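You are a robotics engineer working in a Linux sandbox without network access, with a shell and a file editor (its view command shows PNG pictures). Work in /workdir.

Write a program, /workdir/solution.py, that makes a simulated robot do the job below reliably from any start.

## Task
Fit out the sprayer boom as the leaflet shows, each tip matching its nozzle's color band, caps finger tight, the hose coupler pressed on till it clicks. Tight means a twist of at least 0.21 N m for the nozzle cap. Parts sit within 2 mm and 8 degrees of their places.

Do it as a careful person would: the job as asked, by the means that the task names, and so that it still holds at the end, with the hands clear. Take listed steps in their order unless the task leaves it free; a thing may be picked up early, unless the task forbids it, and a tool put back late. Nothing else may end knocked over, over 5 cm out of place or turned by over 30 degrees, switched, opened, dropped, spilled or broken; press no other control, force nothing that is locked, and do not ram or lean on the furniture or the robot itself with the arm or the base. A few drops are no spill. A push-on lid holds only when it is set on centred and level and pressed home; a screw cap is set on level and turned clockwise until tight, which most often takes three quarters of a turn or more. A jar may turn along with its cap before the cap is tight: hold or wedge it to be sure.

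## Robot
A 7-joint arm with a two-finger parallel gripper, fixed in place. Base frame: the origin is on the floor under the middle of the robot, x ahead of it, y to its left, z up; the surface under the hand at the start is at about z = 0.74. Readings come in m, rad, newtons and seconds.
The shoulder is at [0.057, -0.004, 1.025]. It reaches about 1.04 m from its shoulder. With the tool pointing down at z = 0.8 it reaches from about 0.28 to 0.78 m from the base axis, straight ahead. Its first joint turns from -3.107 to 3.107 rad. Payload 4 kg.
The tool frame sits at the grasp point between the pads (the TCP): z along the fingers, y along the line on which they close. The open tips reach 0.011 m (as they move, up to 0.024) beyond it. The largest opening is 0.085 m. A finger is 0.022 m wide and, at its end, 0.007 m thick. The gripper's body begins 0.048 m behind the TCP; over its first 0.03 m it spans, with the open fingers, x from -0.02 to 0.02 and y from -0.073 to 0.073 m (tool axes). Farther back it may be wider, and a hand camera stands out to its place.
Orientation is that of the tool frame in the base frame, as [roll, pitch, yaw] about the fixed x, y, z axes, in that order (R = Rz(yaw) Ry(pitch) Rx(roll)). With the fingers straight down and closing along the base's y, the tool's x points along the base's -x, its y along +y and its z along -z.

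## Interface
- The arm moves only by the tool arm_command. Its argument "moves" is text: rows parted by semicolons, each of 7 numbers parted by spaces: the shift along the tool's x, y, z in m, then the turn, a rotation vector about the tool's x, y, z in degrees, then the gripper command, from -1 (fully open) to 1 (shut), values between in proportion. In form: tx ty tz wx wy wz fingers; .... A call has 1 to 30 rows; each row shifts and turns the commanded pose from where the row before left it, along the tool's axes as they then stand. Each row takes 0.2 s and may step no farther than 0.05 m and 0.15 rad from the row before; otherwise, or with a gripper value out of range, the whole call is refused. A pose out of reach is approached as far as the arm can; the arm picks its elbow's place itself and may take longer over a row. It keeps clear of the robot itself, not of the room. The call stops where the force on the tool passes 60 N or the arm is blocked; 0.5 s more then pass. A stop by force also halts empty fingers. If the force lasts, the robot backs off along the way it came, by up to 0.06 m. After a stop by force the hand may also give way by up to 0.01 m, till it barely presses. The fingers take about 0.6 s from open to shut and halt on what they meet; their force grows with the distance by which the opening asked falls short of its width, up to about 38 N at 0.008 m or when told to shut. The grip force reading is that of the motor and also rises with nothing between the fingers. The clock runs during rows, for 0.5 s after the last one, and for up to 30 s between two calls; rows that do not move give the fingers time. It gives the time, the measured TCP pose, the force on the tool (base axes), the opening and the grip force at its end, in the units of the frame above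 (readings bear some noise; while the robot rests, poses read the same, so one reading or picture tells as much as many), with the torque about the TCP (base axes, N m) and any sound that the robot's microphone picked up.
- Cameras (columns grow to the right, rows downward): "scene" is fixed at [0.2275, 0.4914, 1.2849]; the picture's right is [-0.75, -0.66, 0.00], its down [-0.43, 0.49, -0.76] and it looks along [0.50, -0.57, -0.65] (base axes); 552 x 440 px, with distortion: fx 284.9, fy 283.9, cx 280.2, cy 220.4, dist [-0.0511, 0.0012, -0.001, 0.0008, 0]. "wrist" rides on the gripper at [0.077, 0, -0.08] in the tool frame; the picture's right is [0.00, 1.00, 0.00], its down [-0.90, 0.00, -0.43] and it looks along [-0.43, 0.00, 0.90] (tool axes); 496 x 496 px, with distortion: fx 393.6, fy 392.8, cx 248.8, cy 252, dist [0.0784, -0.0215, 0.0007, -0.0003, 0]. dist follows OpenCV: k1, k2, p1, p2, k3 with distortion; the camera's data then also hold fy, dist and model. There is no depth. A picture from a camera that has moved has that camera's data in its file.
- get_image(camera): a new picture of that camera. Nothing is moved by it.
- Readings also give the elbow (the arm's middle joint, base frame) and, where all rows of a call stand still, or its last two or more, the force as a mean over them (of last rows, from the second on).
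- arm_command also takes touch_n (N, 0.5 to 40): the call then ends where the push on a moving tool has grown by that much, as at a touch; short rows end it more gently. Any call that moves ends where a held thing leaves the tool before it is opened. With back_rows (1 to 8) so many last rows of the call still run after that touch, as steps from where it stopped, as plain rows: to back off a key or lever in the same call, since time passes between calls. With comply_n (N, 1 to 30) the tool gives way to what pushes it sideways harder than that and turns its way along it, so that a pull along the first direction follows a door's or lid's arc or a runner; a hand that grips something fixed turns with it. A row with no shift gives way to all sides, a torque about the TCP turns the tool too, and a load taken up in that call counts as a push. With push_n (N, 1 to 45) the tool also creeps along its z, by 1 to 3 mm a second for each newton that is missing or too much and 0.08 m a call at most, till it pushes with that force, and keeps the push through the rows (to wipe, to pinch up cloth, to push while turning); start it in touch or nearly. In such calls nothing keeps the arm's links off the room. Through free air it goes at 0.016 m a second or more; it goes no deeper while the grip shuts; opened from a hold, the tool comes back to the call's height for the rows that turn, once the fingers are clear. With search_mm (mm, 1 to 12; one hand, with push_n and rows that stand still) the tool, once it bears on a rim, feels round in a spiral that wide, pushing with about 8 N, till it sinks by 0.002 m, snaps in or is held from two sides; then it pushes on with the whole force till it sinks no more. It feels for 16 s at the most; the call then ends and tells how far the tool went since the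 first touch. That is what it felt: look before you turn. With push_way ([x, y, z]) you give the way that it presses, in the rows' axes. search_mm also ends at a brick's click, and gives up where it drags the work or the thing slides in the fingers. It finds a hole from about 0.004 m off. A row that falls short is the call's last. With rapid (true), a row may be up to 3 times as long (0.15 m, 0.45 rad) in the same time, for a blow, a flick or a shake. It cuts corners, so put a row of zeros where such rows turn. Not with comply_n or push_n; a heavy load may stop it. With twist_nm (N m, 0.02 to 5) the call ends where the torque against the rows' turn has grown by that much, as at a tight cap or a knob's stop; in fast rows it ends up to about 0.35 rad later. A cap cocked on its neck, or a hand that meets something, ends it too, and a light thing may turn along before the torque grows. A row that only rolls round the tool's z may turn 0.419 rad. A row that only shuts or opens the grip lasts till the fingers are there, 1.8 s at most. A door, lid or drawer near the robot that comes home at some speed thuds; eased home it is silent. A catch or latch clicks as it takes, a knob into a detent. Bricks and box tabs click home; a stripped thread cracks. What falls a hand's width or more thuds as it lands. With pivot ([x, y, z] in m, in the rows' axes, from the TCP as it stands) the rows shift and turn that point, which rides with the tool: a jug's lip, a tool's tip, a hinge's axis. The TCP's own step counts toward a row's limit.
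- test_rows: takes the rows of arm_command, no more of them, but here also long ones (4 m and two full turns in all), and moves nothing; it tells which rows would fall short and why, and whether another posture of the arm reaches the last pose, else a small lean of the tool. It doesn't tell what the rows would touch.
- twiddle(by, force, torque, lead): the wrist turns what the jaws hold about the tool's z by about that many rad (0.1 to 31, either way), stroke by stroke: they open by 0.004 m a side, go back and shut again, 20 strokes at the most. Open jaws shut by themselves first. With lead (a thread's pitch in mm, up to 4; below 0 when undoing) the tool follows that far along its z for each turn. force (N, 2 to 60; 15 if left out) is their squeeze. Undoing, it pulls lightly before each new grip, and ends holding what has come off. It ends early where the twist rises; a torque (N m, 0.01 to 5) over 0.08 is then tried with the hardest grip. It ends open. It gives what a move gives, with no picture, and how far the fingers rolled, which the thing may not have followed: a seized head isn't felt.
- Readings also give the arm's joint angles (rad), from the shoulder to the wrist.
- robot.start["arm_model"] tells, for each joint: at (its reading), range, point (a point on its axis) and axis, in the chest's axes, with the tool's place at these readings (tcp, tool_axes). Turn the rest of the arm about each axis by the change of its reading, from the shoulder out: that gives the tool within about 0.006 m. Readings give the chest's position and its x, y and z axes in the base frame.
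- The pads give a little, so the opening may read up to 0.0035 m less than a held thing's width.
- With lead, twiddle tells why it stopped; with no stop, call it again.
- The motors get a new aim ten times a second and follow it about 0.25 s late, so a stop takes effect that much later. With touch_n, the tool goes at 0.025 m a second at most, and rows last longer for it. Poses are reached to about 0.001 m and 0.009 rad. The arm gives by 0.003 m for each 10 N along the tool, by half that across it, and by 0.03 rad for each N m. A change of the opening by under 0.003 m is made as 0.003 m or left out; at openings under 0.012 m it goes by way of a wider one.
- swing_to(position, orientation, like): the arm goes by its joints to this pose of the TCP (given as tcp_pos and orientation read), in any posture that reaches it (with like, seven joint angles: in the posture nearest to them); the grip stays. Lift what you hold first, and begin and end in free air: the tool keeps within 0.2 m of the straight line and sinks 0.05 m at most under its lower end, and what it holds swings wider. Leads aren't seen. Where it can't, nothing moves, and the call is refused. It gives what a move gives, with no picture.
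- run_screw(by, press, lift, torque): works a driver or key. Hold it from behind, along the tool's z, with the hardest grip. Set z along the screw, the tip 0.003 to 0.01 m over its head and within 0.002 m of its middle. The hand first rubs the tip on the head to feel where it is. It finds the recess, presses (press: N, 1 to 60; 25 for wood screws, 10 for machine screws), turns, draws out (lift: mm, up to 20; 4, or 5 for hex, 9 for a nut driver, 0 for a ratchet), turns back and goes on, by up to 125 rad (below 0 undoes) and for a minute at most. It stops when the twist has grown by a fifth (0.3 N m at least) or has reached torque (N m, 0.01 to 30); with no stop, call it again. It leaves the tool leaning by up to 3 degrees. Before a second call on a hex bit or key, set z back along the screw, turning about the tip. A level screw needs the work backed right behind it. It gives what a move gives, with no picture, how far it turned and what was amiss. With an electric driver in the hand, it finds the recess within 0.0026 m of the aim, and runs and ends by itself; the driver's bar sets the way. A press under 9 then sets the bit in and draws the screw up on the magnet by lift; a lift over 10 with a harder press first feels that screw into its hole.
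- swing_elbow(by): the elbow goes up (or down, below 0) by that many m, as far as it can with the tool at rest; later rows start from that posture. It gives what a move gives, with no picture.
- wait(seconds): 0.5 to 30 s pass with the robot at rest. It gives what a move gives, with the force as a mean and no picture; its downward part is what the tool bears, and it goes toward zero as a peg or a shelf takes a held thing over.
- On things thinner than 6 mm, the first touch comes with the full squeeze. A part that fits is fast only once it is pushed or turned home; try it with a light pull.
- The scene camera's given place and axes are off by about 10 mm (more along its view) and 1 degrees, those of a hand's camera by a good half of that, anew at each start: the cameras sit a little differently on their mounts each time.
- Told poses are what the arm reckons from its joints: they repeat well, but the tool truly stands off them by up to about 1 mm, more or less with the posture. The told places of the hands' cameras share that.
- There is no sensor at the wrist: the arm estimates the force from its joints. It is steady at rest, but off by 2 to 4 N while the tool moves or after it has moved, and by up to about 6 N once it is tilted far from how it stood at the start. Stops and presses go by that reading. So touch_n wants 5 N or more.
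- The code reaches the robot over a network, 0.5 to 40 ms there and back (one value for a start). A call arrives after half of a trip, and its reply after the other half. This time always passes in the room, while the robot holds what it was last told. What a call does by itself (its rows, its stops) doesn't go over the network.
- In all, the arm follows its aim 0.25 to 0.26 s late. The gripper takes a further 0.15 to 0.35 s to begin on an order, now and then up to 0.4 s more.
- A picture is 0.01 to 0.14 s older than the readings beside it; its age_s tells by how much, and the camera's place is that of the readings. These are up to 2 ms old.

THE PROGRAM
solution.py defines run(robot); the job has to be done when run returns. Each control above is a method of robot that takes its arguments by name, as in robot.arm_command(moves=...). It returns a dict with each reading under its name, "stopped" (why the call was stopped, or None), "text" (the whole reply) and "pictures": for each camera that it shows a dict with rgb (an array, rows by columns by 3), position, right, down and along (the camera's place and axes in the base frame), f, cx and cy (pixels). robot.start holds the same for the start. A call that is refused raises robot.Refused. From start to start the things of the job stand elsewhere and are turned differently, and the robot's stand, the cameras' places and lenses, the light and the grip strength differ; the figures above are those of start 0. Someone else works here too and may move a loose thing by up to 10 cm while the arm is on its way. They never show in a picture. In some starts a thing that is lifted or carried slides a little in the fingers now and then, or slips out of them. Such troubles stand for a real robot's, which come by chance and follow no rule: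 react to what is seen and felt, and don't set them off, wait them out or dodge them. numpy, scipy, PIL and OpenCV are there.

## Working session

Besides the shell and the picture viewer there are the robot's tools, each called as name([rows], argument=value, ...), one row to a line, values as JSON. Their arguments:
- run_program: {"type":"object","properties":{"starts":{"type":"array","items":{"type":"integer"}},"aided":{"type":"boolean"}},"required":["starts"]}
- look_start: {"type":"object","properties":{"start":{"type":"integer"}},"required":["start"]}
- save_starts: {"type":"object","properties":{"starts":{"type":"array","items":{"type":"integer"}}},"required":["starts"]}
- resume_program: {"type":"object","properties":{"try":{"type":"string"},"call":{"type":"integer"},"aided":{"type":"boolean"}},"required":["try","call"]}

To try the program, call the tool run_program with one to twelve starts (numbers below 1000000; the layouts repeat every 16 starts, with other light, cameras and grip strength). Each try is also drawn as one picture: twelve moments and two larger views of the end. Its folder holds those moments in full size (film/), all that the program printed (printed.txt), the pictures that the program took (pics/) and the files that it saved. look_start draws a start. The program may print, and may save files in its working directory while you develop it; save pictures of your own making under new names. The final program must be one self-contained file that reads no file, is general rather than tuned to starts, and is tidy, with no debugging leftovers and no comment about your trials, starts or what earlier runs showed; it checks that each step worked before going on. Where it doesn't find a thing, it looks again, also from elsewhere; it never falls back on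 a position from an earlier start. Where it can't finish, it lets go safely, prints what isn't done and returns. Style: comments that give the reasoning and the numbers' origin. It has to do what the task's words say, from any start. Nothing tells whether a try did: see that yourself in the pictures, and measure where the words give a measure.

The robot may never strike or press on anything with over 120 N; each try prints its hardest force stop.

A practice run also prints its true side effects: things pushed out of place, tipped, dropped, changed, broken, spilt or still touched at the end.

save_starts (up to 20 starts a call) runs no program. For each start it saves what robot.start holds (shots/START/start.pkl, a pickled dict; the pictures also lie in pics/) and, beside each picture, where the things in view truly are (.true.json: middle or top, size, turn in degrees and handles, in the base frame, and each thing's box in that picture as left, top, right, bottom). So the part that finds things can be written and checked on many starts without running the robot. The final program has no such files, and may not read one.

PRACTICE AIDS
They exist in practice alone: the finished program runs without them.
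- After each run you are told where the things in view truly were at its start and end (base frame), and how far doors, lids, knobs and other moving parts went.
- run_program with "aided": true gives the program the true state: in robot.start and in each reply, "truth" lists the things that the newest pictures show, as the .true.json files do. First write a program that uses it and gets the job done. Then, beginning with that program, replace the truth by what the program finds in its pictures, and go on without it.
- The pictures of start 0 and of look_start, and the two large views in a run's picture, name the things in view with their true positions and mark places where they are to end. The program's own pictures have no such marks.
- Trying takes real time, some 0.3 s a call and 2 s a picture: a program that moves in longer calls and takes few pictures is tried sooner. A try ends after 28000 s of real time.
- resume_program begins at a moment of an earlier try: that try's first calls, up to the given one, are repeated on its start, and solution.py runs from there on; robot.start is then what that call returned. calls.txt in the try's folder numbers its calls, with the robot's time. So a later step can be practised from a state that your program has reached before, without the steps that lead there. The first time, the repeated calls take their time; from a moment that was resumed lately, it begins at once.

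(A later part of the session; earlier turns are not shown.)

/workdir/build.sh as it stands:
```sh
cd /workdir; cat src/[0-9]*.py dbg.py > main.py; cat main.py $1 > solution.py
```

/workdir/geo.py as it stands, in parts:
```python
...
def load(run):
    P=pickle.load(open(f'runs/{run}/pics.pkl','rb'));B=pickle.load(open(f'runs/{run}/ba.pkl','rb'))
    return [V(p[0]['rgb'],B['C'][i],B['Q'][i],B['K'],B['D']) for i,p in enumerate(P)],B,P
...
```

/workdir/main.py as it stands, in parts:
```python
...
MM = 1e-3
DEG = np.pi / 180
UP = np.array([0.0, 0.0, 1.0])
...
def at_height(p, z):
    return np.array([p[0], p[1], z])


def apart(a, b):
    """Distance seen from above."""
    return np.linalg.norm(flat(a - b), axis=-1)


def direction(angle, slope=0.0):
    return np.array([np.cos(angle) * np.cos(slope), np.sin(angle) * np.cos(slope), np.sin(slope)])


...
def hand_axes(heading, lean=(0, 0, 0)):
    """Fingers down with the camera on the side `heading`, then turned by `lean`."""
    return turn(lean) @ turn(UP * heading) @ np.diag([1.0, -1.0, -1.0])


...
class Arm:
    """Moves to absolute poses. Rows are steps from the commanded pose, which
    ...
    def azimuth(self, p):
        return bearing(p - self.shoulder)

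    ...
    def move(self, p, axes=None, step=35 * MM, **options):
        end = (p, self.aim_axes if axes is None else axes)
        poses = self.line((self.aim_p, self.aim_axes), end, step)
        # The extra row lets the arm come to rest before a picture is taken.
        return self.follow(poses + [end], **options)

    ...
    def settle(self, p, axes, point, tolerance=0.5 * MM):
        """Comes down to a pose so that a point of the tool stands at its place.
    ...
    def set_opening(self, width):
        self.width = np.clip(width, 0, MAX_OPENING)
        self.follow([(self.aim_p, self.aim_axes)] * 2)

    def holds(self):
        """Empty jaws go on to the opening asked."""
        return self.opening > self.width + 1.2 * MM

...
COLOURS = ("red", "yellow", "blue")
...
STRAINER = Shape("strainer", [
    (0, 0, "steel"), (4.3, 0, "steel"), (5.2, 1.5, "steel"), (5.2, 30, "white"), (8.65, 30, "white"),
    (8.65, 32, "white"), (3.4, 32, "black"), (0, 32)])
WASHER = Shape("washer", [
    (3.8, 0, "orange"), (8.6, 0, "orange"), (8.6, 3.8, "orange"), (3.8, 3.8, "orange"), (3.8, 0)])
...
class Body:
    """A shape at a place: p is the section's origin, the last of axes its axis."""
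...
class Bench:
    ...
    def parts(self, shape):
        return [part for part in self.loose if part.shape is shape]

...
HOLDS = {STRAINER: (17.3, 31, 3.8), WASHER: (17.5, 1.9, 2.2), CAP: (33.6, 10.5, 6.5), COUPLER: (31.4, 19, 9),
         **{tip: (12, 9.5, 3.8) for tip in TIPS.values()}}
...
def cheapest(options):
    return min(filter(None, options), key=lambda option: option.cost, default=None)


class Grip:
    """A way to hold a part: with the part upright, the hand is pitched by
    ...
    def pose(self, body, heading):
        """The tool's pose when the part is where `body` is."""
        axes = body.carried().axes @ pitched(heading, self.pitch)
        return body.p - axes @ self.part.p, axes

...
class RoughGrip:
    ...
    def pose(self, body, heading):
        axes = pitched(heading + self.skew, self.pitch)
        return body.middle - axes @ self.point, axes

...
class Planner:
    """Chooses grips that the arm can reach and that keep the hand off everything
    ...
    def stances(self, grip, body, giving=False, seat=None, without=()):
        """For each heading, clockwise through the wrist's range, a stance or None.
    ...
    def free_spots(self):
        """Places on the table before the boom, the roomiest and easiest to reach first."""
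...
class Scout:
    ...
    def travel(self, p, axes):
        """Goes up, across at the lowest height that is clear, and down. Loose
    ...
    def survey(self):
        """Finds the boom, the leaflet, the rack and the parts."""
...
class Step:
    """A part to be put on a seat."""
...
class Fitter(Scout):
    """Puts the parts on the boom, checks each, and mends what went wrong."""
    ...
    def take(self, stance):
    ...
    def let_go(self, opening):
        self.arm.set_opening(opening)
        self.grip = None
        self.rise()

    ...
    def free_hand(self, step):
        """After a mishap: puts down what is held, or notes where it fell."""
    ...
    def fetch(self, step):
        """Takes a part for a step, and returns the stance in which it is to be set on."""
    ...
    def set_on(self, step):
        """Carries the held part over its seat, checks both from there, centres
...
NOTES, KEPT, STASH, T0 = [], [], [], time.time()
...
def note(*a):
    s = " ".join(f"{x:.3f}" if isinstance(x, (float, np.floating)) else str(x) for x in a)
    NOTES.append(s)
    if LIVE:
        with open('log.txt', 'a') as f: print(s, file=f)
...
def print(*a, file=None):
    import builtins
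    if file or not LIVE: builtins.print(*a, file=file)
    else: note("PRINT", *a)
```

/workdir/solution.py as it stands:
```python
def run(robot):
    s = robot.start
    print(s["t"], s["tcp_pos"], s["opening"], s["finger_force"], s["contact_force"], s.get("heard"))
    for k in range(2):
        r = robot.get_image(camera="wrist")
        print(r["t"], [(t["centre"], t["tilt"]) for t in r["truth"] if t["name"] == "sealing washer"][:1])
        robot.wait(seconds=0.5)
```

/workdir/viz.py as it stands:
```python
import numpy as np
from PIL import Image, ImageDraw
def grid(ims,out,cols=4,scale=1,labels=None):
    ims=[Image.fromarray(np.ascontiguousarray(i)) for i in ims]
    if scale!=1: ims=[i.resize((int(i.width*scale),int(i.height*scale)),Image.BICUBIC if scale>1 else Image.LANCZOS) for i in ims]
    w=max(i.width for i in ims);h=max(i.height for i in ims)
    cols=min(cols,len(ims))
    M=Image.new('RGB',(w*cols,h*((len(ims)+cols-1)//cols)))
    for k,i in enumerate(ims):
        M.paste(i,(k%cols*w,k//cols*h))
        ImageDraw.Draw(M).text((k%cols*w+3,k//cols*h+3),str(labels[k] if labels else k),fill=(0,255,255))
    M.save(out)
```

resume_program(try="034_start29", call=77, aided=true)

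```text
start 29: the program crashed; ended at 162 s after 1 calls; force stops 0; side effects: sb seal0 on the floor; picture: runs/036_start29/film.png
truly, at the start (base frame, m): nozzle strainer middle [0.446, 0.415, 0.756], turned 168.0 degrees; sealing washer middle [0.57, 0.25, 0.769], turned -90.0 degrees; red spray tip middle [0.576, 0.116, 0.748], turned -145.0 degrees; nozzle strainer middle [0.768, 0.157, 0.756], turned -27.0 degrees; sealing washer middle [0.57, 0.21, 0.769], turned -90.0 degrees; yellow spray tip middle [0.465, 0.191, 0.748], turned -83.0 degrees; nozzle strainer middle [0.666, 0.421, 0.756], turned -131.0 degrees; sealing washer middle [0.57, 0.17, 0.769], turned -90.0 degrees; blue spray tip middle [0.594, 0.024, 0.748], turned 32.0 degrees; nozzle cap middle [0.634, 0.214, 0.748], turned -163.0 degrees; nozzle cap middle [0.605, -0.03, 0.748], turned -164.0 degrees; nozzle cap middle [0.533, -0.035, 0.748], turned -172.0 degrees; hose coupler middle [0.624, -0.173, 0.755], turned -94.0 degrees
truly, at the end (base frame, m): nozzle strainer middle [0.446, 0.415, 0.756], turned 168.0 degrees; sealing washer middle [0.79, 0.519, 0.749], turned 87.0 degrees; red spray tip middle [0.576, 0.116, 0.748], turned -145.0 degrees; nozzle strainer middle [0.768, 0.157, 0.756], turned -27.0 degrees; sealing washer middle [0.57, 0.21, 0.769], turned -90.0 degrees; yellow spray tip middle [0.465, 0.191, 0.748], turned -83.0 degrees; nozzle strainer middle [0.69, 0.291, 0.806], turned -152.0 degrees; sealing washer middle [0.57, 0.17, 0.769], turned -90.0 degrees; blue spray tip middle [0.594, 0.024, 0.748], turned 32.0 degrees; nozzle cap middle [0.634, 0.214, 0.748], turned -163.0 degrees; nozzle cap middle [0.605, -0.03, 0.748], turned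 -164.0 degrees; nozzle cap middle [0.533, -0.035, 0.748], turned -172.0 degrees; hose coupler middle [0.624, -0.173, 0.755], turned -94.0 degrees; nozzle rack middle [0.57, 0.27, 0.756], turned -90.0 degrees; leaflet middle [0.91, 0.113, 0.873], turned -89.0 degrees
161.7 [0.6888, 0.2901, 0.8517] 0.0297 0.1 [1.2, -0.1, 0.1] thud
Traceback (most recent call last):
  File "solution.py", line 6, in run
    print(r["t"], [(t["centre"], t["tilt"]) for t in r["truth"] if t["name"] == "sealing washer"][:1])
          ~^^^^^
KeyError: 't'
```

```bash
cd /workdir && cat > exp_rel.py <<'E'

def run(robot):
    import builtins
    arm = Arm(robot); arm.width = 13.5 * MM
    def show(tag):
        r = robot.get_image(camera="wrist"); s = arm.reading
        builtins.print(tag, s["t"], s["tcp_pos"], s["opening"], s["finger_force"], s["contact_force"], s.get("heard"), [(t["centre"], t["tilt"], t["size"]) for t in r["truth"] if t["name"] == "sealing washer"][:1])
    show("start")
    arm.set_opening(29.5 * MM); show("open")
E
sh build.sh exp_rel.py
```

```text
(no output)
```

resume_program(try="034_start29", call=76, aided=true)

```text
start 29: the program ran to its end; ended at 162 s after 3 calls; force stops 0; side effects: none; picture: runs/037_start29/film.png
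truly, at the start (base frame, m): nozzle strainer middle [0.446, 0.415, 0.756], turned 168.0 degrees; sealing washer middle [0.57, 0.25, 0.769], turned -90.0 degrees; red spray tip middle [0.576, 0.116, 0.748], turned -145.0 degrees; nozzle strainer middle [0.768, 0.157, 0.756], turned -27.0 degrees; sealing washer middle [0.57, 0.21, 0.769], turned -90.0 degrees; yellow spray tip middle [0.465, 0.191, 0.748], turned -83.0 degrees; nozzle strainer middle [0.666, 0.421, 0.756], turned -131.0 degrees; sealing washer middle [0.57, 0.17, 0.769], turned -90.0 degrees; blue spray tip middle [0.594, 0.024, 0.748], turned 32.0 degrees; nozzle cap middle [0.634, 0.214, 0.748], turned -163.0 degrees; nozzle cap middle [0.605, -0.03, 0.748], turned -164.0 degrees; nozzle cap middle [0.533, -0.035, 0.748], turned -172.0 degrees; hose coupler middle [0.624, -0.173, 0.755], turned -94.0 degrees
truly, at the end (base frame, m): nozzle strainer middle [0.446, 0.415, 0.756], turned 168.0 degrees; sealing washer middle [0.69, 0.29, 0.824], turned -114.0 degrees; red spray tip middle [0.576, 0.116, 0.748], turned -145.0 degrees; nozzle strainer middle [0.768, 0.157, 0.756], turned -27.0 degrees; sealing washer middle [0.57, 0.21, 0.769], turned -90.0 degrees; yellow spray tip middle [0.465, 0.191, 0.748], turned -83.0 degrees; nozzle strainer middle [0.689, 0.29, 0.806], turned -150.0 degrees; sealing washer middle [0.57, 0.17, 0.769], turned -90.0 degrees; blue spray tip middle [0.594, 0.024, 0.748], turned 32.0 degrees; nozzle cap middle [0.634, 0.214, 0.748], turned -163.0 degrees; nozzle cap middle [0.605, -0.03, 0.748], turned -164.0 degrees; nozzle cap middle [0.533, -0.035, 0.748], turned -172.0 degrees; hose coupler middle [0.624, -0.173, 0.755], turned -94.0 degrees; nozzle rack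 middle [0.57, 0.27, 0.756], turned -90.0 degrees; leaflet middle [0.91, 0.113, 0.873], turned -89.0 degrees
start 160.4 [0.6888, 0.2901, 0.8527] 0.0173 14.5 [0.1, 0.2, 2.8] None [([0.691, 0.291, 0.832], 2, [0.018, 0.018, 0.004])]
open 161.8 [0.6891, 0.29, 0.8515] 0.0297 0.1 [0.6, -0.1, -0.9] None [([0.69, 0.29, 0.824], 0, [0.018, 0.018, 0.004])]
```

```bash
cd /workdir && cat > t23.py <<'E'
from data import *
for n in sorted(os.listdir('runs')):
    if n[:3] not in sys.argv[1:]: continue
    try: K=pickle.load(open(f'runs/{n}/kept.pkl','rb'))[0]
    except Exception as e: print(n,e);continue
    o=[]
    for i,k in enumerate(K[:-1]):
        w=[t for t in k['truth'] or [] if t['name']=='sealing washer' and t['centre'][2]>.826]
        if w:
            c=np.array(w[0]['centre']);nx=[t for t in K[i+1]['truth'] if t['name']=='sealing washer' and apart(np.array(t['centre']),c)<.02]
            o.append(f"{i}:{(c*1e3).round().astype(int).tolist()}t{w[0]['tilt']}y{w[0]['yaw']:.0f}->"+(f"{nx[0]['centre'][2]}" if nx else 'GONE'))
    print(n,*o)
E
python t23.py 018 020 | tr -d ' ' | cut -c1-330; ls runs/02[1245]_start5/; cat runs/02[1245]_start5/printed.txt | cut -c1-200 | head -30
```

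```text
018_start029:[590,289,882]t3y-110->0.83230:[589,291,832]t3y-110->0.82463:[590,-90,882]t2y-154->0.83164:[590,-90,831]t2y-153->0.82470:[590,99,881]t1y-152->0.83171:[590,100,831]t1y-152->0.824
018_start1
018_start229:[691,288,881]t2y-120->0.83130:[690,290,831]t2y-120->0.82463:[690,-90,881]t2y-150->0.83164:[690,-90,831]t2y-150->GONE70:[689,101,881]t1y-124->0.83171:[690,101,831]t1y-124->0.824
018_start3
020_start132:[440,-691,884]t1y166->0.83433:[440,-690,834]t2y166->GONE74:[60,-691,882]t2y132->0.83275:[60,-690,832]t2y131->0.82481:[251,-690,881]t2y140->0.83182:[250,-690,831]t1y139->0.824
020_start332:[740,341,883]t2y-98->0.83433:[740,340,834]t2y-98->0.82466:[741,-41,883]t2y-143->0.83267:[740,-40,832]t2y-144->0.82473:[740,150,882]t1y-121->0.83174:[740,150,831]t1y-121->0.824
020_start432:[740,240,882]t3y-123->0.83233:[740,240,832]t3y-123->0.82466:[741,-139,883]t1y-150->0.83167:[740,-139,831]t1y-150->0.82473:[740,52,882]t2y-131->0.83174:[740,50,831]t2y-131->0.824
020_start532:[690,240,883]t2y-119->0.83133:[691,241,831]t2y-119->GONE66:[690,-140,881]t1y-153->0.83267:[690,-140,832]t2y-153->0.82473:[689,52,881]t2y-128->0.83174:[690,50,831]t1y-128->0.824
020_start632:[641,390,881]t1y-93->0.83133:[640,391,831]t2y-93->0.82466:[641,10,882]t2y-137->0.83167:[640,10,831]t2y-138->0.82473:[640,201,882]t2y-116->0.83174:[640,200,831]t2y-116->0.824
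020_start732:[691,341,881]t2y-115->0.83233:[691,341,832]t1y-115->0.82466:[691,-40,881]t1y-142->0.83267:[690,-40,832]t2y-142->0.82473:[690,150,881]t1y-31->0.83274:[690,150,832]t1y-31->0.83175:[692,154,831]t79y-58->GONE87:[692,154,831]t79y-58->0.8388:[693,154,830]t57y-94->0.82889:[692,153,828]t36y-102->GONE100:[692,153,828]t36y-10
020_start832:[640,441,882]t2y-88->0.83233:[640,441,832]t2y-88->0.82466:[642,61,882]t1y-129->0.83167:[640,60,831]t1y-130->0.82473:[641,250,881]t2y-114->0.83174:[640,250,831]t2y-114->0.824
020_start932:[590,390,882]t2y-104->0.83233:[590,391,832]t2y-104->0.82466:[592,11,882]t3y-141->0.83267:[590,10,832]t3y-141->0.82473:[590,200,883]t3y-113->0.83274:[590,200,832]t3y-113->0.824
runs/021_start5/:
calls.txt
film
film.png
log.txt
pics
printed.txt
solution.py

runs/022_start5/:
calls.txt
film
film.png
log.txt
pics
printed.txt
solution.py

runs/024_start5/:
calls.txt
film
film.png
log.txt
pics
printed.txt
solution.py

runs/025_start5/:
calls.txt
film
film.png
log.txt
pics
printed.txt
solution.py
```

```bash
cd /workdir && cat > exp_w3.py <<'E'

def run(robot):
    F = Fitter(robot); F.survey(); arm, B = F.arm, F.bench; F.planner = P = Planner(arm, B, F.mount)
    rng = np.random.default_rng(int(arm.p.sum() * 1e6)); n = 0
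    for part in B.parts(WASHER):
        try:
            spot = P.free_spots()[0]; g = Grip(part, 0, 0)
            F.take(cheapest(P.stances(g, part)))
            h = arm.azimuth(spot); b = Body(WASHER, spot); F.travel(g.pose(b, h)[0] + 0.03 * UP, g.pose(b, h)[1])
            while n < 90:
                n += 1; v = "ABCD"[rng.integers(4)]
                p, A = g.pose(Body(WASHER, spot), h)
                arm.move(p + 7 * MM * UP, A); o, f = arm.opening, arm.reading["finger_force"]
                for w in dict(A=[29.5], B=[16.6, 19.7, 29.5], C=[8, 29.5], D=[70])[v]: arm.set_opening(w * MM)
                heard = arm.reading.get("heard"); F.grip = None
                arm.width = 29.5 * MM; arm.move(p + 25 * MM * UP, A)
                T = [t for t in robot.get_image(camera="wrist")["truth"] if t["name"] == "sealing washer" and apart(np.array(t["centre"]), spot) < 0.03 and t["tilt"] in (0, 180)]
                note("REL", v, o / MM, f, heard, [(round(apart(np.array(t["centre"]), spot) / MM), t["tilt"]) for t in T] or "GONE")
                if not T: break
                p, A = g.pose(Body(WASHER, at_height(T[0]["centre"], B.table + 0.3 * MM)), h)
                arm.settle(p, A, g.point); arm.set_opening(13.5 * MM)
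                if not arm.holds():
                    note("NOHOLD"); arm.set_opening(29.5 * MM); arm.move(p - 0.7 * MM * UP, A); arm.set_opening(13.5 * MM)
                    if not arm.holds(): break
        except Trouble as e: note("TROUBLE", e)
        F.let_go(0.03)
    F.travel(at_height(arm.shoulder + 0.4 * direction(arm.azimuth(arm.p)), 1.1), hand_axes(arm.azimuth(arm.p)))
E
sh build.sh exp_w3.py
```

```text
(no output)
```

run_program(starts=[1,17,33,49], aided=true)

```text
start 1: the program ran to its end; ended at 1120 s after 845 calls; force stops 0; side effects: none; picture: runs/038_start1/film.png
truly, at the start (base frame, m): sealing washer middle [0.402, -0.554, 0.769], turned 178.0 degrees; red spray tip middle [0.267, -0.527, 0.748], turned 99.0 degrees; nozzle strainer middle [0.224, -0.672, 0.764], turned -135.0 degrees; sealing washer middle [0.362, -0.552, 0.769], turned 178.0 degrees; yellow spray tip middle [0.206, -0.547, 0.748], turned 26.0 degrees; nozzle strainer middle [0.495, -0.494, 0.756], turned 14.0 degrees; sealing washer middle [0.322, -0.55, 0.769], turned 178.0 degrees; blue spray tip middle [0.007, -0.63, 0.748], turned -103.0 degrees; nozzle cap middle [0.4, -0.48, 0.748], turned 161.0 degrees; nozzle cap middle [0.01, -0.566, 0.748], turned -151.0 degrees; nozzle cap middle [0.148, -0.5, 0.748], turned -55.0 degrees; hose coupler middle [0.239, -0.611, 0.755], turned 27.0 degrees
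truly, at the end (base frame, m): sealing washer middle [0.051, -0.49, 0.742], turned 132.0 degrees; red spray tip middle [0.267, -0.527, 0.748], turned 99.0 degrees; sealing washer middle [0.049, -0.491, 0.75], turned 142.0 degrees; sealing washer middle [0.051, -0.48, 0.745], turned 168.0 degrees; nozzle cap middle [0.4, -0.48, 0.748], turned 161.0 degrees; nozzle cap middle [0.01, -0.566, 0.748], turned -151.0 degrees; nozzle cap middle [0.148, -0.5, 0.748], turned -55.0 degrees; hose coupler middle [0.239, -0.611, 0.755], turned 27.0 degrees

start 17: the program ran to its end; ended at 565 s after 400 calls; force stops 0; side effects: none; picture: runs/038_start17/film.png
truly, at the start (base frame, m): nozzle strainer middle [0.495, -0.494, 0.756], turned 14.0 degrees; nozzle cap middle [0.4, -0.48, 0.748], turned 161.0 degrees; nozzle cap middle [0.01, -0.566, 0.748], turned -151.0 degrees; nozzle cap middle [0.148, -0.5, 0.748], turned -55.0 degrees; hose coupler middle [0.239, -0.611, 0.755], turned 27.0 degrees
truly, at the end (base frame, m): red spray tip middle [0.267, -0.527, 0.748], turned 99.0 degrees; sealing washer middle [0.049, -0.491, 0.742], turned 134.0 degrees; sealing washer middle [0.032, -0.522, 0.742], turned 68.0 degrees; nozzle cap middle [0.4, -0.48, 0.748], turned 161.0 degrees; nozzle cap middle [0.01, -0.566, 0.748], turned -151.0 degrees; nozzle cap middle [0.148, -0.5, 0.748], turned -55.0 degrees; hose coupler middle [0.239, -0.611, 0.755], turned 27.0 degrees

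start 33: the program ran to its end; ended at 389 s after 264 calls; force stops 0; side effects: none; picture: runs/038_start33/film.png
truly, at the start (base frame, m): nozzle strainer middle [0.333, -0.627, 0.756], turned 90.0 degrees; sealing washer middle [0.402, -0.554, 0.769], turned 178.0 degrees; red spray tip middle [0.267, -0.527, 0.748], turned 99.0 degrees; nozzle strainer middle [0.224, -0.672, 0.764], turned -135.0 degrees; sealing washer middle [0.362, -0.552, 0.769], turned 178.0 degrees; yellow spray tip middle [0.206, -0.547, 0.748], turned 26.0 degrees; nozzle strainer middle [0.495, -0.494, 0.756], turned 14.0 degrees; sealing washer middle [0.322, -0.55, 0.769], turned 178.0 degrees; blue spray tip middle [0.007, -0.63, 0.748], turned -103.0 degrees; nozzle cap middle [0.4, -0.48, 0.748], turned 161.0 degrees; nozzle cap middle [0.01, -0.566, 0.748], turned -151.0 degrees; nozzle cap middle [0.148, -0.5, 0.748], turned -55.0 degrees; hose coupler middle [0.239, -0.611, 0.755], turned 27.0 degrees
truly, at the end (base frame, m):

start 49: the program ran to its end; ended at 360 s after 241 calls; force stops 0; side effects: none; picture: runs/038_start49/film.png
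truly, at the start (base frame, m): nozzle strainer middle [0.333, -0.627, 0.756], turned 90.0 degrees; sealing washer middle [0.402, -0.554, 0.769], turned 178.0 degrees; red spray tip middle [0.267, -0.527, 0.748], turned 99.0 degrees; nozzle strainer middle [0.224, -0.672, 0.764], turned -135.0 degrees; sealing washer middle [0.362, -0.552, 0.769], turned 178.0 degrees; yellow spray tip middle [0.206, -0.547, 0.748], turned 26.0 degrees; nozzle strainer middle [0.495, -0.494, 0.756], turned 14.0 degrees; sealing washer middle [0.322, -0.55, 0.769], turned 178.0 degrees; blue spray tip middle [0.007, -0.63, 0.748], turned -103.0 degrees; nozzle cap middle [0.4, -0.48, 0.748], turned 161.0 degrees; nozzle cap middle [0.01, -0.566, 0.748], turned -151.0 degrees; nozzle cap middle [0.148, -0.5, 0.748], turned -55.0 degrees; hose coupler middle [0.239, -0.611, 0.755], turned 27.0 degrees; nozzle rack middle [0.422, -0.554, 0.756], turned 178.0 degrees
truly, at the end (base frame, m):
```

```bash
cd /workdir; for d in runs/038_*; do grep "^REL\|NOHOLD\|TROUBLE" $d/log.txt | sed -E 's/REL (.) [0-9.]+ [0-9.]+ [a-zA-Z, ]+ (\[\(([0-9]+), ([0-9]+)\)\]|(GONE))/\1\3\5t\4/; s/t0$//' | tr '\n' ' '; echo; done
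```

```text
A0 D0 C0 D0 D0 C1 D0 A1 D0 C0 A0 C1 C0 C1 B1 B0 D0 B1 D0 B1 D1 B0 B1 D1 A0 D0 D1 C1 C0 D1 B1 A1 A1 D1 B1 C1 NOHOLD D1 C1 D1 B0 B1 D0 B1 C1 NOHOLD REL B 17.200 14.700 None [(2, 0), (0, 0)] REL B 15.200 6.900 None [(1, 0), (1, 0)] REL D 15.600 7.000 None [(1, 0), (0, 0)] REL A 15.600 5.900 None [(0, 0), (1, 0)] REL C 15.200 6.700 None [(1, 0), (1, 0)] REL D 15.600 5.000 None [(1, 0), (1, 0)] C1 REL B 15.600 6.900 None [(1, 0), (5, 0)] REL C 15.200 7.100 None [(2, 0), (7, 0)] B1 C1 A2 A1 D1 C1 D3 D1 A0 D1 B1 A0 B1 D2 D1 B1 C1 A1 A1 A2 A0 A1 C1 D1 D0 B1 B2 A0 A0 C0 D0 A2 B1 B0 C1 B1 B1 
A1 NOHOLD REL C 17.100 19.100 None [(1, 0), (2, 0)] REL D 15.300 8.500 None [(1, 0), (1, 0)] REL A 15.300 7.900 None [(1, 0), (1, 0)] REL B 15.300 8.400 None [(1, 0), (1, 0)] NOHOLD REL B 15.300 6.800 None [(0, 0), (1, 0)] REL B 15.300 8.300 None [(1, 0), (1, 0)] REL B 15.300 9.000 None [(1, 0), (1, 0)] NOHOLD REL D 15.300 7.100 None [(1, 0), (1, 0)] REL A 15.300 7.700 None [(1, 0), (1, 0)] REL D 15.300 8.900 None [(2, 0), (1, 0)] REL D 15.300 8.200 None [(1, 0), (1, 0)] REL D 15.300 8.100 None [(1, 0), (1, 0)] REL C 15.300 8.000 None [(1, 0), (3, 0)] REL B 15.300 8.400 None [(1, 0), (2, 0)] REL D 15.300 8.900 None [(1, 0), (2, 0)] REL A 15.300 7.100 None [(1, 0), (2, 0)] REL C 15.300 8.400 None [(1, 0), (2, 0)] REL B 15.300 9.200 None [(1, 0), (1, 0)] NOHOLD REL B 17.100 18.900 None [(0, 0), (1, 0), (1, 0)] REL D 15.300 10.800 None [(0, 0), (2, 0), (2, 0)] REL B 15.300 10.600 None [(1, 0), (2, 0), (2, 0)] REL A 15.300 10.000 None [(1, 0), (0, 0), (0, 0)] REL C 15.300 9.700 None [(1, 0), (1, 0), (1, 0)] REL C 15.300 11.300 None [(0, 0), (2, 0), (2, 0)] REL A 15.300 9.300 None [(1, 0), (2, 0), (2, 0)] REL D 15.600 9.600 None [(1, 0), (2, 0), (2, 0)] REL B 15.300 10.800 None [(0, 0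), (2, 0), (2, 0)] REL D 15.300 9.800 None [(0, 0), (2, 0), (2, 0)] REL B 15.600 8.500 None [(1, 0), (2, 0), (2, 0)] REL C 15.600 8.900 None [(0, 0), (2, 0), (2, 0)] REL C 15.300 11.800 None [(1, 0), (2, 0), (3, 0)] REL D 15.300 10.200 None [(1, 0), (2, 0), (2, 0)] REL B 15.300 9.600 None [(0, 0), (1, 0), (2, 0)] REL D 15.300 10.300 None [(4, 0), (2, 0), (5, 0)] REL D 15.300 11.800 None [(0, 0), (1, 0), (2, 0)] C2 NOHOLD 
A1 C0 B2 NOHOLD A1 NOHOLD B2 NOHOLD B1 NOHOLD REL A 17.300 15.300 None [(1, 0), (1, 0)] REL C 15.600 7.000 None [(1, 0), (2, 0)] REL B 15.600 6.700 None [(0, 0), (1, 0)] REL C 15.200 6.900 None [(1, 0), (1, 0)] REL A 15.200 8.700 None [(0, 0), (1, 0)] B1 REL C 15.600 7.100 None [(0, 0), (4, 180)] REL B 15.600 7.500 None [(1, 0), (4, 180)] REL D 15.600 7.900 None [(0, 0), (3, 180)] REL C 15.600 6.800 None [(1, 0), (3, 180)] BGONEt REL B 17.300 15.500 None [(1, 0), (1, 0), (2, 180)] REL C 15.600 10.400 None [(1, 0), (3, 0), (3, 180)] AGONEt 
A1 B0 A1 NOHOLD REL B 17.200 16.900 None [(1, 0), (1, 0)] REL C 15.100 7.700 None [(0, 0), (0, 0)] REL D 15.100 9.500 None [(2, 0), (2, 0)] REL A 15.100 8.800 None [(0, 0), (0, 0)] REL A 15.100 8.600 None [(0, 0), (0, 0)] REL A 15.100 8.700 None [(1, 0), (1, 0)] REL A 15.100 9.100 None [(1, 0), (2, 0)] REL D 15.500 9.100 None [(0, 0), (1, 0)] REL D 15.100 8.400 None [(0, 0), (1, 0)] REL C 15.500 7.900 None [(1, 0), (1, 0)] REL B 15.100 9.700 None [(0, 0), (1, 0)] REL B 15.100 8.500 None [(0, 0), (1, 0)] REL B 15.100 9.000 None [(2, 0), (1, 0)] REL A 15.100 8.500 None [(1, 0), (0, 0)] REL A 15.100 8.700 None [(1, 0), (0, 0)] REL B 15.100 8.300 None [(4, 0), (3, 180)] BGONEt TROUBLE the washer is not between the pads 
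```

```bash
cd /workdir && grep -n "WASHER" src_old1/[67]*.py | cut -c1-200 | head; cat > exp_w4.py <<'E'

def run(robot):
    import builtins
    F = Fitter(robot); F.survey(); arm, B = F.arm, F.bench; F.planner = P = Planner(arm, B, F.mount)
    rng = np.random.default_rng(); out = []
    def truth(name, p):
        return [t for t in robot.get_image(camera="wrist")["truth"] if t["name"] == name and apart(np.array(t["centre"]), p) < 0.03]
    for colour in COLOURS:
        seat = B.nozzles[colour]; v = VARIANTS[rng.integers(len(VARIANTS))]
        HOLDS[WASHER] = (17.5, 1.9, v.get("depth", 2.2))
        for shape in [STRAINER] * v.get("strainer", 1) + [WASHER]:
            step = Step(shape, seat)
            for _ in range(2):
                try:
                    step.stance = F.fetch(step)
                    if shape is WASHER: step.stance.lift += v.get("up", 0) * MM
                    F.set_on(step)
                    if shape is WASHER:
                        if v.get("off"): arm.move(arm.aim_p + v["off"] * MM * direction(rng.uniform(0, 7)))
                        if v.get("down"): arm.move(arm.aim_p - v["down"] * MM * UP)
                        a = truth("sealing washer", seat.p); fz = arm.force[2]
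                        for w in v.get("open", []): arm.set_opening(w * MM)
                    F.let_go(step.stance.opening)
                    if shape is WASHER:
                        b = truth("sealing washer", seat.p)
                        res = "ok" if b and b[0]["centre"][2] < .8255 else "ASKEW" if b else "GONE"
                        note("W", v["name"], res, colour, round(step.stance.grip.pitch / DEG), [((np.array(t["centre"]) * 1e3 - at_height(seat.p.round(2) * 1e3, 830)).round().astype(int).tolist(), t["tilt"], t["yaw"]) for t in a + b], fz)
                        out.append(NOTES[-1])
                    break
                except Trouble as e:
                    note("TROUBLE", e); F.free_hand(step); F.lost.clear()
                    if not B.parts(shape): break
    builtins.print(*[" ".join(o.split()[1:3]) for o in out], sep=";")
    F.travel(at_height(arm.shoulder + 0.4 * direction(-1.58), 1.1), hand_axes(-1.58))
VARIANTS = [dict(name="H", up=2, off=0.6), dict(name="N", up=2, off=0.6, strainer=0)]
E
sh build.sh exp_w4.py
```

```text
src_old1/60_plan.py:15:HOLDS = {STRAINER: (17.3, 31, 3.8), WASHER: (17.5, 1.9, 1.9), CAP: (33.6, 10.5, 6.5), COUPLER: (31.4, 19, 9),
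src_old1/70_job.py:6:SEATED = {STRAINER: -38 * MM, WASHER: -6 * MM, CAP: -12.3 * MM, COUPLER: -19 * MM, **{tip: -2.2 * MM for tip in TIPS.values()}}
src_old1/70_job.py:100:            if shape is WASHER:
src_old1/70_job.py:301:            for shape in (STRAINER, WASHER, None, CAP):
```

run_program(starts=[17,33,49,65,81,97,113,129,145,161,177,193], aided=true)

```text
start 17: the program ran to its end; ended at 309 s after 141 calls; force stops 0; side effects: none; picture: runs/039_start17/film.png
truly, at the start (base frame, m): nozzle strainer middle [0.495, -0.494, 0.756], turned 14.0 degrees; nozzle cap middle [0.4, -0.48, 0.748], turned 161.0 degrees; nozzle cap middle [0.01, -0.566, 0.748], turned -151.0 degrees; nozzle cap middle [0.148, -0.5, 0.748], turned -55.0 degrees; hose coupler middle [0.239, -0.611, 0.755], turned 27.0 degrees
truly, at the end (base frame, m): red spray tip middle [0.267, -0.527, 0.748], turned 99.0 degrees; nozzle cap middle [0.4, -0.48, 0.748], turned 161.0 degrees; nozzle cap middle [0.01, -0.566, 0.748], turned -151.0 degrees; nozzle cap middle [0.148, -0.5, 0.748], turned -55.0 degrees; hose coupler middle [0.239, -0.611, 0.755], turned 27.0 degrees
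H ok;N ok;H ASKEW

start 33: the program ran to its end; ended at 313 s after 146 calls; force stops 0; side effects: none; picture: runs/039_start33/film.png
truly, at the start (base frame, m): nozzle strainer middle [0.333, -0.627, 0.756], turned 90.0 degrees; sealing washer middle [0.402, -0.554, 0.769], turned 178.0 degrees; red spray tip middle [0.267, -0.527, 0.748], turned 99.0 degrees; nozzle strainer middle [0.224, -0.672, 0.764], turned -135.0 degrees; sealing washer middle [0.362, -0.552, 0.769], turned 178.0 degrees; yellow spray tip middle [0.206, -0.547, 0.748], turned 26.0 degrees; nozzle strainer middle [0.495, -0.494, 0.756], turned 14.0 degrees; sealing washer middle [0.322, -0.55, 0.769], turned 178.0 degrees; blue spray tip middle [0.007, -0.63, 0.748], turned -103.0 degrees; nozzle cap middle [0.4, -0.48, 0.748], turned 161.0 degrees; nozzle cap middle [0.01, -0.566, 0.748], turned -151.0 degrees; nozzle cap middle [0.148, -0.5, 0.748], turned -55.0 degrees; hose coupler middle [0.239, -0.611, 0.755], turned 27.0 degrees
truly, at the end (base frame, m): red spray tip middle [0.267, -0.527, 0.748], turned 99.0 degrees; nozzle strainer middle [0.224, -0.672, 0.764], turned -135.0 degrees; yellow spray tip middle [0.206, -0.547, 0.748], turned 26.0 degrees; nozzle cap middle [0.4, -0.48, 0.748], turned 161.0 degrees; nozzle cap middle [0.01, -0.566, 0.748], turned -151.0 degrees; nozzle cap middle [0.148, -0.5, 0.748], turned -55.0 degrees; hose coupler middle [0.239, -0.611, 0.755], turned 27.0 degrees
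H ok;N ok;H ASKEW

start 49: the program ran to its end; ended at 262 s after 122 calls; force stops 0; side effects: none; picture: runs/039_start49/film.png
truly, at the start (base frame, m): nozzle strainer middle [0.333, -0.627, 0.756], turned 90.0 degrees; sealing washer middle [0.402, -0.554, 0.769], turned 178.0 degrees; red spray tip middle [0.267, -0.527, 0.748], turned 99.0 degrees; nozzle strainer middle [0.224, -0.672, 0.764], turned -135.0 degrees; sealing washer middle [0.362, -0.552, 0.769], turned 178.0 degrees; yellow spray tip middle [0.206, -0.547, 0.748], turned 26.0 degrees; nozzle strainer middle [0.495, -0.494, 0.756], turned 14.0 degrees; sealing washer middle [0.322, -0.55, 0.769], turned 178.0 degrees; blue spray tip middle [0.007, -0.63, 0.748], turned -103.0 degrees; nozzle cap middle [0.4, -0.48, 0.748], turned 161.0 degrees; nozzle cap middle [0.01, -0.566, 0.748], turned -151.0 degrees; nozzle cap middle [0.148, -0.5, 0.748], turned -55.0 degrees; hose coupler middle [0.239, -0.611, 0.755], turned 27.0 degrees; nozzle rack middle [0.422, -0.554, 0.756], turned 178.0 degrees
truly, at the end (base frame, m): sealing washer middle [0.44, -0.69, 0.822], turned 162.0 degrees; red spray tip middle [0.267, -0.527, 0.748], turned 99.0 degrees; nozzle strainer middle [0.224, -0.672, 0.764], turned -135.0 degrees; sealing washer middle [0.06, -0.69, 0.822], turned 134.0 degrees; yellow spray tip middle [0.206, -0.547, 0.748], turned 26.0 degrees; nozzle strainer middle [0.495, -0.494, 0.756], turned 14.0 degrees; sealing washer middle [0.251, -0.69, 0.824], turned 150.0 degrees; blue spray tip middle [0.007, -0.63, 0.748], turned -103.0 degrees; nozzle cap middle [0.4, -0.48, 0.748], turned 161.0 degrees; nozzle cap middle [0.01, -0.566, 0.748],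 turned -151.0 degrees; nozzle cap middle [0.148, -0.5, 0.748], turned -55.0 degrees; hose coupler middle [0.239, -0.611, 0.755], turned 27.0 degrees
N ok;H ok;N ok

start 65: the program ran to its end; ended at 362 s after 160 calls; force stops 0; side effects: none; picture: runs/039_start65/film.png
truly, at the start (base frame, m): nozzle strainer middle [0.333, -0.627, 0.756], turned 90.0 degrees; sealing washer middle [0.402, -0.554, 0.769], turned 178.0 degrees; red spray tip middle [0.267, -0.527, 0.748], turned 99.0 degrees; nozzle strainer middle [0.224, -0.672, 0.764], turned -135.0 degrees; sealing washer middle [0.362, -0.552, 0.769], turned 178.0 degrees; yellow spray tip middle [0.206, -0.547, 0.748], turned 26.0 degrees; nozzle strainer middle [0.495, -0.494, 0.756], turned 14.0 degrees; sealing washer middle [0.322, -0.55, 0.769], turned 178.0 degrees; blue spray tip middle [0.007, -0.63, 0.748], turned -103.0 degrees; nozzle cap middle [0.4, -0.48, 0.748], turned 161.0 degrees; nozzle cap middle [0.01, -0.566, 0.748], turned -151.0 degrees; nozzle cap middle [0.148, -0.5, 0.748], turned -55.0 degrees; hose coupler middle [0.239, -0.611, 0.755], turned 27.0 degrees
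truly, at the end (base frame, m): sealing washer middle [0.44, -0.69, 0.824], turned -178.0 degrees; red spray tip middle [0.267, -0.527, 0.748], turned 99.0 degrees; yellow spray tip middle [0.206, -0.547, 0.748], turned 26.0 degrees; sealing washer middle [0.25, -0.69, 0.824], turned 151.0 degrees; nozzle cap middle [0.4, -0.48, 0.748], turned 161.0 degrees; nozzle cap middle [0.01, -0.566, 0.748], turned -151.0 degrees; nozzle cap middle [0.148, -0.5, 0.748], turned -55.0 degrees; hose coupler middle [0.239, -0.611, 0.755], turned 27.0 degrees
H ok;H ok;H ok

start 81: the program ran to its end; ended at 256 s after 119 calls; force stops 0; side effects: none; picture: runs/039_start81/film.png
truly, at the start (base frame, m): nozzle strainer middle [0.333, -0.627, 0.756], turned 90.0 degrees; sealing washer middle [0.402, -0.554, 0.769], turned 178.0 degrees; red spray tip middle [0.267, -0.527, 0.748], turned 99.0 degrees; nozzle strainer middle [0.224, -0.672, 0.764], turned -135.0 degrees; sealing washer middle [0.362, -0.552, 0.769], turned 178.0 degrees; yellow spray tip middle [0.206, -0.547, 0.748], turned 26.0 degrees; nozzle strainer middle [0.495, -0.494, 0.756], turned 14.0 degrees; sealing washer middle [0.322, -0.55, 0.769], turned 178.0 degrees; blue spray tip middle [0.007, -0.63, 0.748], turned -103.0 degrees; nozzle cap middle [0.4, -0.48, 0.748], turned 161.0 degrees; nozzle cap middle [0.01, -0.566, 0.748], turned -151.0 degrees; nozzle cap middle [0.148, -0.5, 0.748], turned -55.0 degrees; hose coupler middle [0.239, -0.611, 0.755], turned 27.0 degrees; nozzle rack middle [0.422, -0.554, 0.756], turned 178.0 degrees
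truly, at the end (base frame, m): sealing washer middle [0.441, -0.691, 0.824], turned -177.0 degrees; red spray tip middle [0.267, -0.527, 0.748], turned 99.0 degrees; nozzle strainer middle [0.224, -0.672, 0.764], turned -135.0 degrees; sealing washer middle [0.06, -0.69, 0.824], turned 134.0 degrees; yellow spray tip middle [0.206, -0.547, 0.748], turned 26.0 degrees; nozzle strainer middle [0.495, -0.494, 0.756], turned 14.0 degrees; sealing washer middle [0.251, -0.69, 0.824], turned 143.0 degrees; blue spray tip middle [0.007, -0.63, 0.748], turned -103.0 degrees; nozzle cap middle [0.4, -0.48, 0.748], turned 161.0 degrees; nozzle cap middle [0.01, -0.566, 0.748], turned -151.0 degrees; nozzle cap middle [0.148, -0.5, 0.748], turned -55.0 degrees; hose coupler middle [0.239, -0.611, 0.755], turned 27.0 degrees
N ok;N ok;H ok

start 97: the program ran to its end; ended at 338 s after 142 calls; force stops 0; side effects: none; picture: runs/039_start97/film.png
truly, at the start (base frame, m): nozzle strainer middle [0.333, -0.627, 0.756], turned 90.0 degrees; sealing washer middle [0.402, -0.554, 0.769], turned 178.0 degrees; red spray tip middle [0.267, -0.527, 0.748], turned 99.0 degrees; nozzle strainer middle [0.224, -0.672, 0.764], turned -135.0 degrees; sealing washer middle [0.362, -0.552, 0.769], turned 178.0 degrees; yellow spray tip middle [0.206, -0.547, 0.748], turned 26.0 degrees; nozzle strainer middle [0.495, -0.494, 0.756], turned 14.0 degrees; sealing washer middle [0.322, -0.55, 0.769], turned 178.0 degrees; blue spray tip middle [0.007, -0.63, 0.748], turned -103.0 degrees; nozzle cap middle [0.4, -0.48, 0.748], turned 161.0 degrees; nozzle cap middle [0.01, -0.566, 0.748], turned -151.0 degrees; nozzle cap middle [0.148, -0.5, 0.748], turned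 -55.0 degrees; hose coupler middle [0.239, -0.611, 0.755], turned 27.0 degrees
truly, at the end (base frame, m): sealing washer middle [0.44, -0.69, 0.824], turned 164.0 degrees; red spray tip middle [0.267, -0.527, 0.748], turned 99.0 degrees; sealing washer middle [0.06, -0.69, 0.824], turned 136.0 degrees; yellow spray tip middle [0.206, -0.547, 0.748], turned 26.0 degrees; nozzle strainer middle [0.581, -0.514, 0.747], turned 64.0 degrees; sealing washer middle [0.249, -0.69, 0.822], turned 170.0 degrees; blue spray tip middle [0.007, -0.63, 0.748], turned -103.0 degrees; nozzle cap middle [0.4, -0.48, 0.748], turned 161.0 degrees; nozzle cap middle [0.01, -0.566, 0.748], turned -151.0 degrees; nozzle cap middle [0.148, -0.5, 0.748], turned -55.0 degrees; hose coupler middle [0.239, -0.611, 0.755], turned 27.0 degrees
H ok;N ok;H ok

start 113: the program ran to its end; ended at 256 s after 119 calls; force stops 0; side effects: none; picture: runs/039_start113/film.png
truly, at the start (base frame, m): nozzle strainer middle [0.333, -0.627, 0.756], turned 90.0 degrees; sealing washer middle [0.402, -0.554, 0.769], turned 178.0 degrees; red spray tip middle [0.267, -0.527, 0.748], turned 99.0 degrees; nozzle strainer middle [0.224, -0.672, 0.764], turned -135.0 degrees; sealing washer middle [0.362, -0.552, 0.769], turned 178.0 degrees; yellow spray tip middle [0.206, -0.547, 0.748], turned 26.0 degrees; nozzle strainer middle [0.495, -0.494, 0.756], turned 14.0 degrees; sealing washer middle [0.322, -0.55, 0.769], turned 178.0 degrees; blue spray tip middle [0.007, -0.63, 0.748], turned -103.0 degrees; nozzle cap middle [0.4, -0.48, 0.748], turned 161.0 degrees; nozzle cap middle [0.01, -0.566, 0.748], turned -151.0 degrees; nozzle cap middle [0.148, -0.5, 0.748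], turned -55.0 degrees; hose coupler middle [0.239, -0.611, 0.755], turned 27.0 degrees; nozzle rack middle [0.422, -0.554, 0.756], turned 178.0 degrees
truly, at the end (base frame, m): sealing washer middle [0.44, -0.69, 0.822], turned 163.0 degrees; red spray tip middle [0.267, -0.527, 0.748], turned 99.0 degrees; nozzle strainer middle [0.224, -0.672, 0.764], turned -135.0 degrees; sealing washer middle [0.06, -0.69, 0.822], turned 132.0 degrees; yellow spray tip middle [0.206, -0.547, 0.748], turned 26.0 degrees; nozzle strainer middle [0.495, -0.494, 0.756], turned 14.0 degrees; sealing washer middle [0.25, -0.691, 0.824], turned 152.0 degrees; blue spray tip middle [0.007, -0.63, 0.748], turned -103.0 degrees; nozzle cap middle [0.4, -0.48, 0.748], turned 161.0 degrees; nozzle cap middle [0.01, -0.566, 0.748], turned -151.0 degrees; nozzle cap middle [0.148, -0.5, 0.748], turned -55.0 degrees; hose coupler middle [0.239, -0.611, 0.755], turned 27.0 degrees
N ok;H ok;N ok

start 129: the program ran to its end; ended at 261 s after 122 calls; force stops 0; side effects: none; picture: runs/039_start129/film.png
truly, at the start (base frame, m): nozzle strainer middle [0.333, -0.627, 0.756], turned 90.0 degrees; red spray tip middle [0.267, -0.527, 0.748], turned 99.0 degrees; nozzle strainer middle [0.224, -0.672, 0.764], turned -135.0 degrees; yellow spray tip middle [0.206, -0.547, 0.748], turned 26.0 degrees; nozzle strainer middle [0.495, -0.494, 0.756], turned 14.0 degrees; sealing washer middle [0.322, -0.55, 0.769], turned 178.0 degrees; blue spray tip middle [0.007, -0.63, 0.748], turned -103.0 degrees; nozzle cap middle [0.4, -0.48, 0.748], turned 161.0 degrees; nozzle cap middle [0.01, -0.566, 0.748], turned -151.0 degrees; nozzle cap middle [0.148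, -0.5, 0.748], turned -55.0 degrees; hose coupler middle [0.239, -0.611, 0.755], turned 27.0 degrees; nozzle rack middle [0.422, -0.554, 0.756], turned 178.0 degrees
truly, at the end (base frame, m): red spray tip middle [0.267, -0.527, 0.748], turned 99.0 degrees; nozzle strainer middle [0.224, -0.672, 0.764], turned -135.0 degrees; sealing washer middle [0.06, -0.69, 0.822], turned 135.0 degrees; yellow spray tip middle [0.206, -0.547, 0.748], turned 26.0 degrees; nozzle strainer middle [0.495, -0.494, 0.756], turned 14.0 degrees; sealing washer middle [0.25, -0.69, 0.824], turned 150.0 degrees; blue spray tip middle [0.007, -0.63, 0.748], turned -103.0 degrees; nozzle cap middle [0.4, -0.48, 0.748], turned 161.0 degrees; nozzle cap middle [0.01, -0.566, 0.748], turned -151.0 degrees; nozzle cap middle [0.148, -0.5, 0.748], turned -55.0 degrees; hose coupler middle [0.239, -0.611, 0.755], turned 27.0 degrees
N ok;H ok;N ok

start 145: the program ran to its end; ended at 321 s after 145 calls; force stops 0; side effects: none; picture: runs/039_start145/film.png
truly, at the start (base frame, m): nozzle strainer middle [0.333, -0.627, 0.756], turned 90.0 degrees; sealing washer middle [0.402, -0.554, 0.769], turned 178.0 degrees; red spray tip middle [0.267, -0.527, 0.748], turned 99.0 degrees; nozzle strainer middle [0.224, -0.672, 0.764], turned -135.0 degrees; sealing washer middle [0.362, -0.552, 0.769], turned 178.0 degrees; yellow spray tip middle [0.206, -0.547, 0.748], turned 26.0 degrees; nozzle strainer middle [0.495, -0.494, 0.756], turned 14.0 degrees; sealing washer middle [0.322, -0.55, 0.769], turned 178.0 degrees; nozzle cap middle [0.4, -0.48, 0.748], turned 161.0 degrees; nozzle cap middle [0.01, -0.566, 0.748], turned -151.0 degrees; nozzle cap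 middle [0.148, -0.5, 0.748], turned -55.0 degrees; hose coupler middle [0.239, -0.611, 0.755], turned 27.0 degrees; nozzle rack middle [0.422, -0.554, 0.756], turned 178.0 degrees
truly, at the end (base frame, m): red spray tip middle [0.267, -0.527, 0.748], turned 99.0 degrees; nozzle cap middle [0.4, -0.48, 0.748], turned 161.0 degrees; nozzle cap middle [0.01, -0.566, 0.748], turned -151.0 degrees; nozzle cap middle [0.148, -0.5, 0.748], turned -55.0 degrees; hose coupler middle [0.239, -0.611, 0.755], turned 27.0 degrees
N ok;H ok;H ok

start 161: the program ran to its end; ended at 331 s after 159 calls; force stops 0; side effects: none; picture: runs/039_start161/film.png
truly, at the start (base frame, m): nozzle strainer middle [0.333, -0.627, 0.756], turned 90.0 degrees; sealing washer middle [0.402, -0.554, 0.769], turned 178.0 degrees; red spray tip middle [0.267, -0.527, 0.748], turned 99.0 degrees; nozzle strainer middle [0.224, -0.672, 0.764], turned -135.0 degrees; sealing washer middle [0.362, -0.552, 0.769], turned 178.0 degrees; yellow spray tip middle [0.206, -0.547, 0.748], turned 26.0 degrees; nozzle strainer middle [0.495, -0.494, 0.756], turned 14.0 degrees; sealing washer middle [0.322, -0.55, 0.769], turned 178.0 degrees; blue spray tip middle [0.007, -0.63, 0.748], turned -103.0 degrees; nozzle cap middle [0.4, -0.48, 0.748], turned 161.0 degrees; nozzle cap middle [0.01, -0.566, 0.748], turned -151.0 degrees; nozzle cap middle [0.148, -0.5, 0.748], turned -55.0 degrees; hose coupler middle [0.239, -0.611, 0.755], turned 27.0 degrees; bump knob middle [-0.32, -0.51, 0.751], turned 180.0 degrees; wound spool middle [-0.4, -0.6, 0.765], turned -180.0 degrees
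truly, at the end (base frame, m): sealing washer middle [0.44, -0.69, 0.824], turned 162.0 degrees; red spray tip middle [0.267, -0.527, 0.748], turned 99.0 degrees; nozzle strainer middle [0.224, -0.672, 0.764], turned -135.0 degrees; sealing washer middle [0.06, -0.69, 0.824], turned 133.0 degrees; yellow spray tip middle [0.206, -0.547, 0.748], turned 26.0 degrees; sealing washer middle [0.249, -0.69, 0.822], turned 148.0 degrees; blue spray tip middle [0.007, -0.63, 0.748], turned -103.0 degrees; nozzle cap middle [0.4, -0.48, 0.748], turned 161.0 degrees; nozzle cap middle [0.01, -0.566, 0.748], turned -151.0 degrees; nozzle cap middle [0.148, -0.5, 0.748], turned -55.0 degrees; hose coupler middle [0.239, -0.611, 0.755], turned 27.0 degrees
H ok;N ok;H ok

start 177: the program ran to its end; ended at 379 s after 147 calls; force stops 0; side effects: none; picture: runs/039_start177/film.png
truly, at the start (base frame, m): sealing washer middle [0.402, -0.554, 0.769], turned 178.0 degrees; red spray tip middle [0.267, -0.527, 0.748], turned 99.0 degrees; sealing washer middle [0.362, -0.552, 0.769], turned 178.0 degrees; nozzle strainer middle [0.495, -0.494, 0.756], turned 14.0 degrees; sealing washer middle [0.322, -0.55, 0.769], turned 178.0 degrees; nozzle cap middle [0.4, -0.48, 0.748], turned 161.0 degrees; nozzle cap middle [0.01, -0.566, 0.748], turned -151.0 degrees; nozzle cap middle [0.148, -0.5, 0.748], turned -55.0 degrees; hose coupler middle [0.239, -0.611, 0.755], turned 27.0 degrees; nozzle rack middle [0.422, -0.554, 0.756], turned 178.0 degrees
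truly, at the end (base frame, m): red spray tip middle [0.267, -0.527, 0.748], turned 99.0 degrees; nozzle cap middle [0.4, -0.48, 0.748], turned 161.0 degrees; nozzle cap middle [0.01, -0.566, 0.748], turned -151.0 degrees; nozzle cap middle [0.148, -0.5, 0.748], turned -55.0 degrees; hose coupler middle [0.239, -0.611, 0.755], turned 27.0 degrees
H ok;H ok;H ok

start 193: the program ran to its end; ended at 206 s after 101 calls; force stops 0; side effects: none; picture: runs/039_start193/film.png
truly, at the start (base frame, m): nozzle strainer middle [0.333, -0.627, 0.756], turned 90.0 degrees; sealing washer middle [0.402, -0.554, 0.769], turned 178.0 degrees; red spray tip middle [0.267, -0.527, 0.748], turned 99.0 degrees; nozzle strainer middle [0.224, -0.672, 0.764], turned -135.0 degrees; sealing washer middle [0.362, -0.552, 0.769], turned 178.0 degrees; yellow spray tip middle [0.206, -0.547, 0.748], turned 26.0 degrees; nozzle strainer middle [0.495, -0.494, 0.756], turned 14.0 degrees; sealing washer middle [0.322, -0.55, 0.769], turned 178.0 degrees; blue spray tip middle [0.007, -0.63, 0.748], turned -103.0 degrees; nozzle cap middle [0.4, -0.48, 0.748], turned 161.0 degrees; nozzle cap middle [0.01, -0.566, 0.748], turned -151.0 degrees; nozzle cap middle [0.148, -0.5, 0.748], turned -55.0 degrees; hose coupler middle [0.239, -0.611, 0.755], turned 27.0 degrees; nozzle rack middle [0.422, -0.554, 0.756], turned 178.0 degrees
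truly, at the end (base frame, m): nozzle strainer middle [0.333, -0.627, 0.756], turned 90.0 degrees; sealing washer middle [0.44, -0.69, 0.822], turned 164.0 degrees; red spray tip middle [0.267, -0.527, 0.748], turned 99.0 degrees; nozzle strainer middle [0.224, -0.672, 0.764], turned -135.0 degrees; sealing washer middle [0.059, -0.69, 0.822], turned 130.0 degrees; yellow spray tip middle [0.206, -0.547, 0.748], turned 26.0 degrees; nozzle strainer middle [0.495, -0.494, 0.756], turned 14.0 degrees; sealing washer middle [0.251, -0.69, 0.824], turned 149.0 degrees; blue spray tip middle [0.007, -0.63, 0.748], turned -103.0 degrees; nozzle cap middle [0.4, -0.48, 0.748], turned 161.0 degrees; nozzle cap middle [0.01, -0.566, 0.748], turned -151.0 degrees; nozzle cap middle [0.148, -0.5, 0.748], turned -55.0 degrees; hose coupler middle [0.239, -0.611, 0.755], turned 27.0 degrees
N ok;N ok;N ok
```

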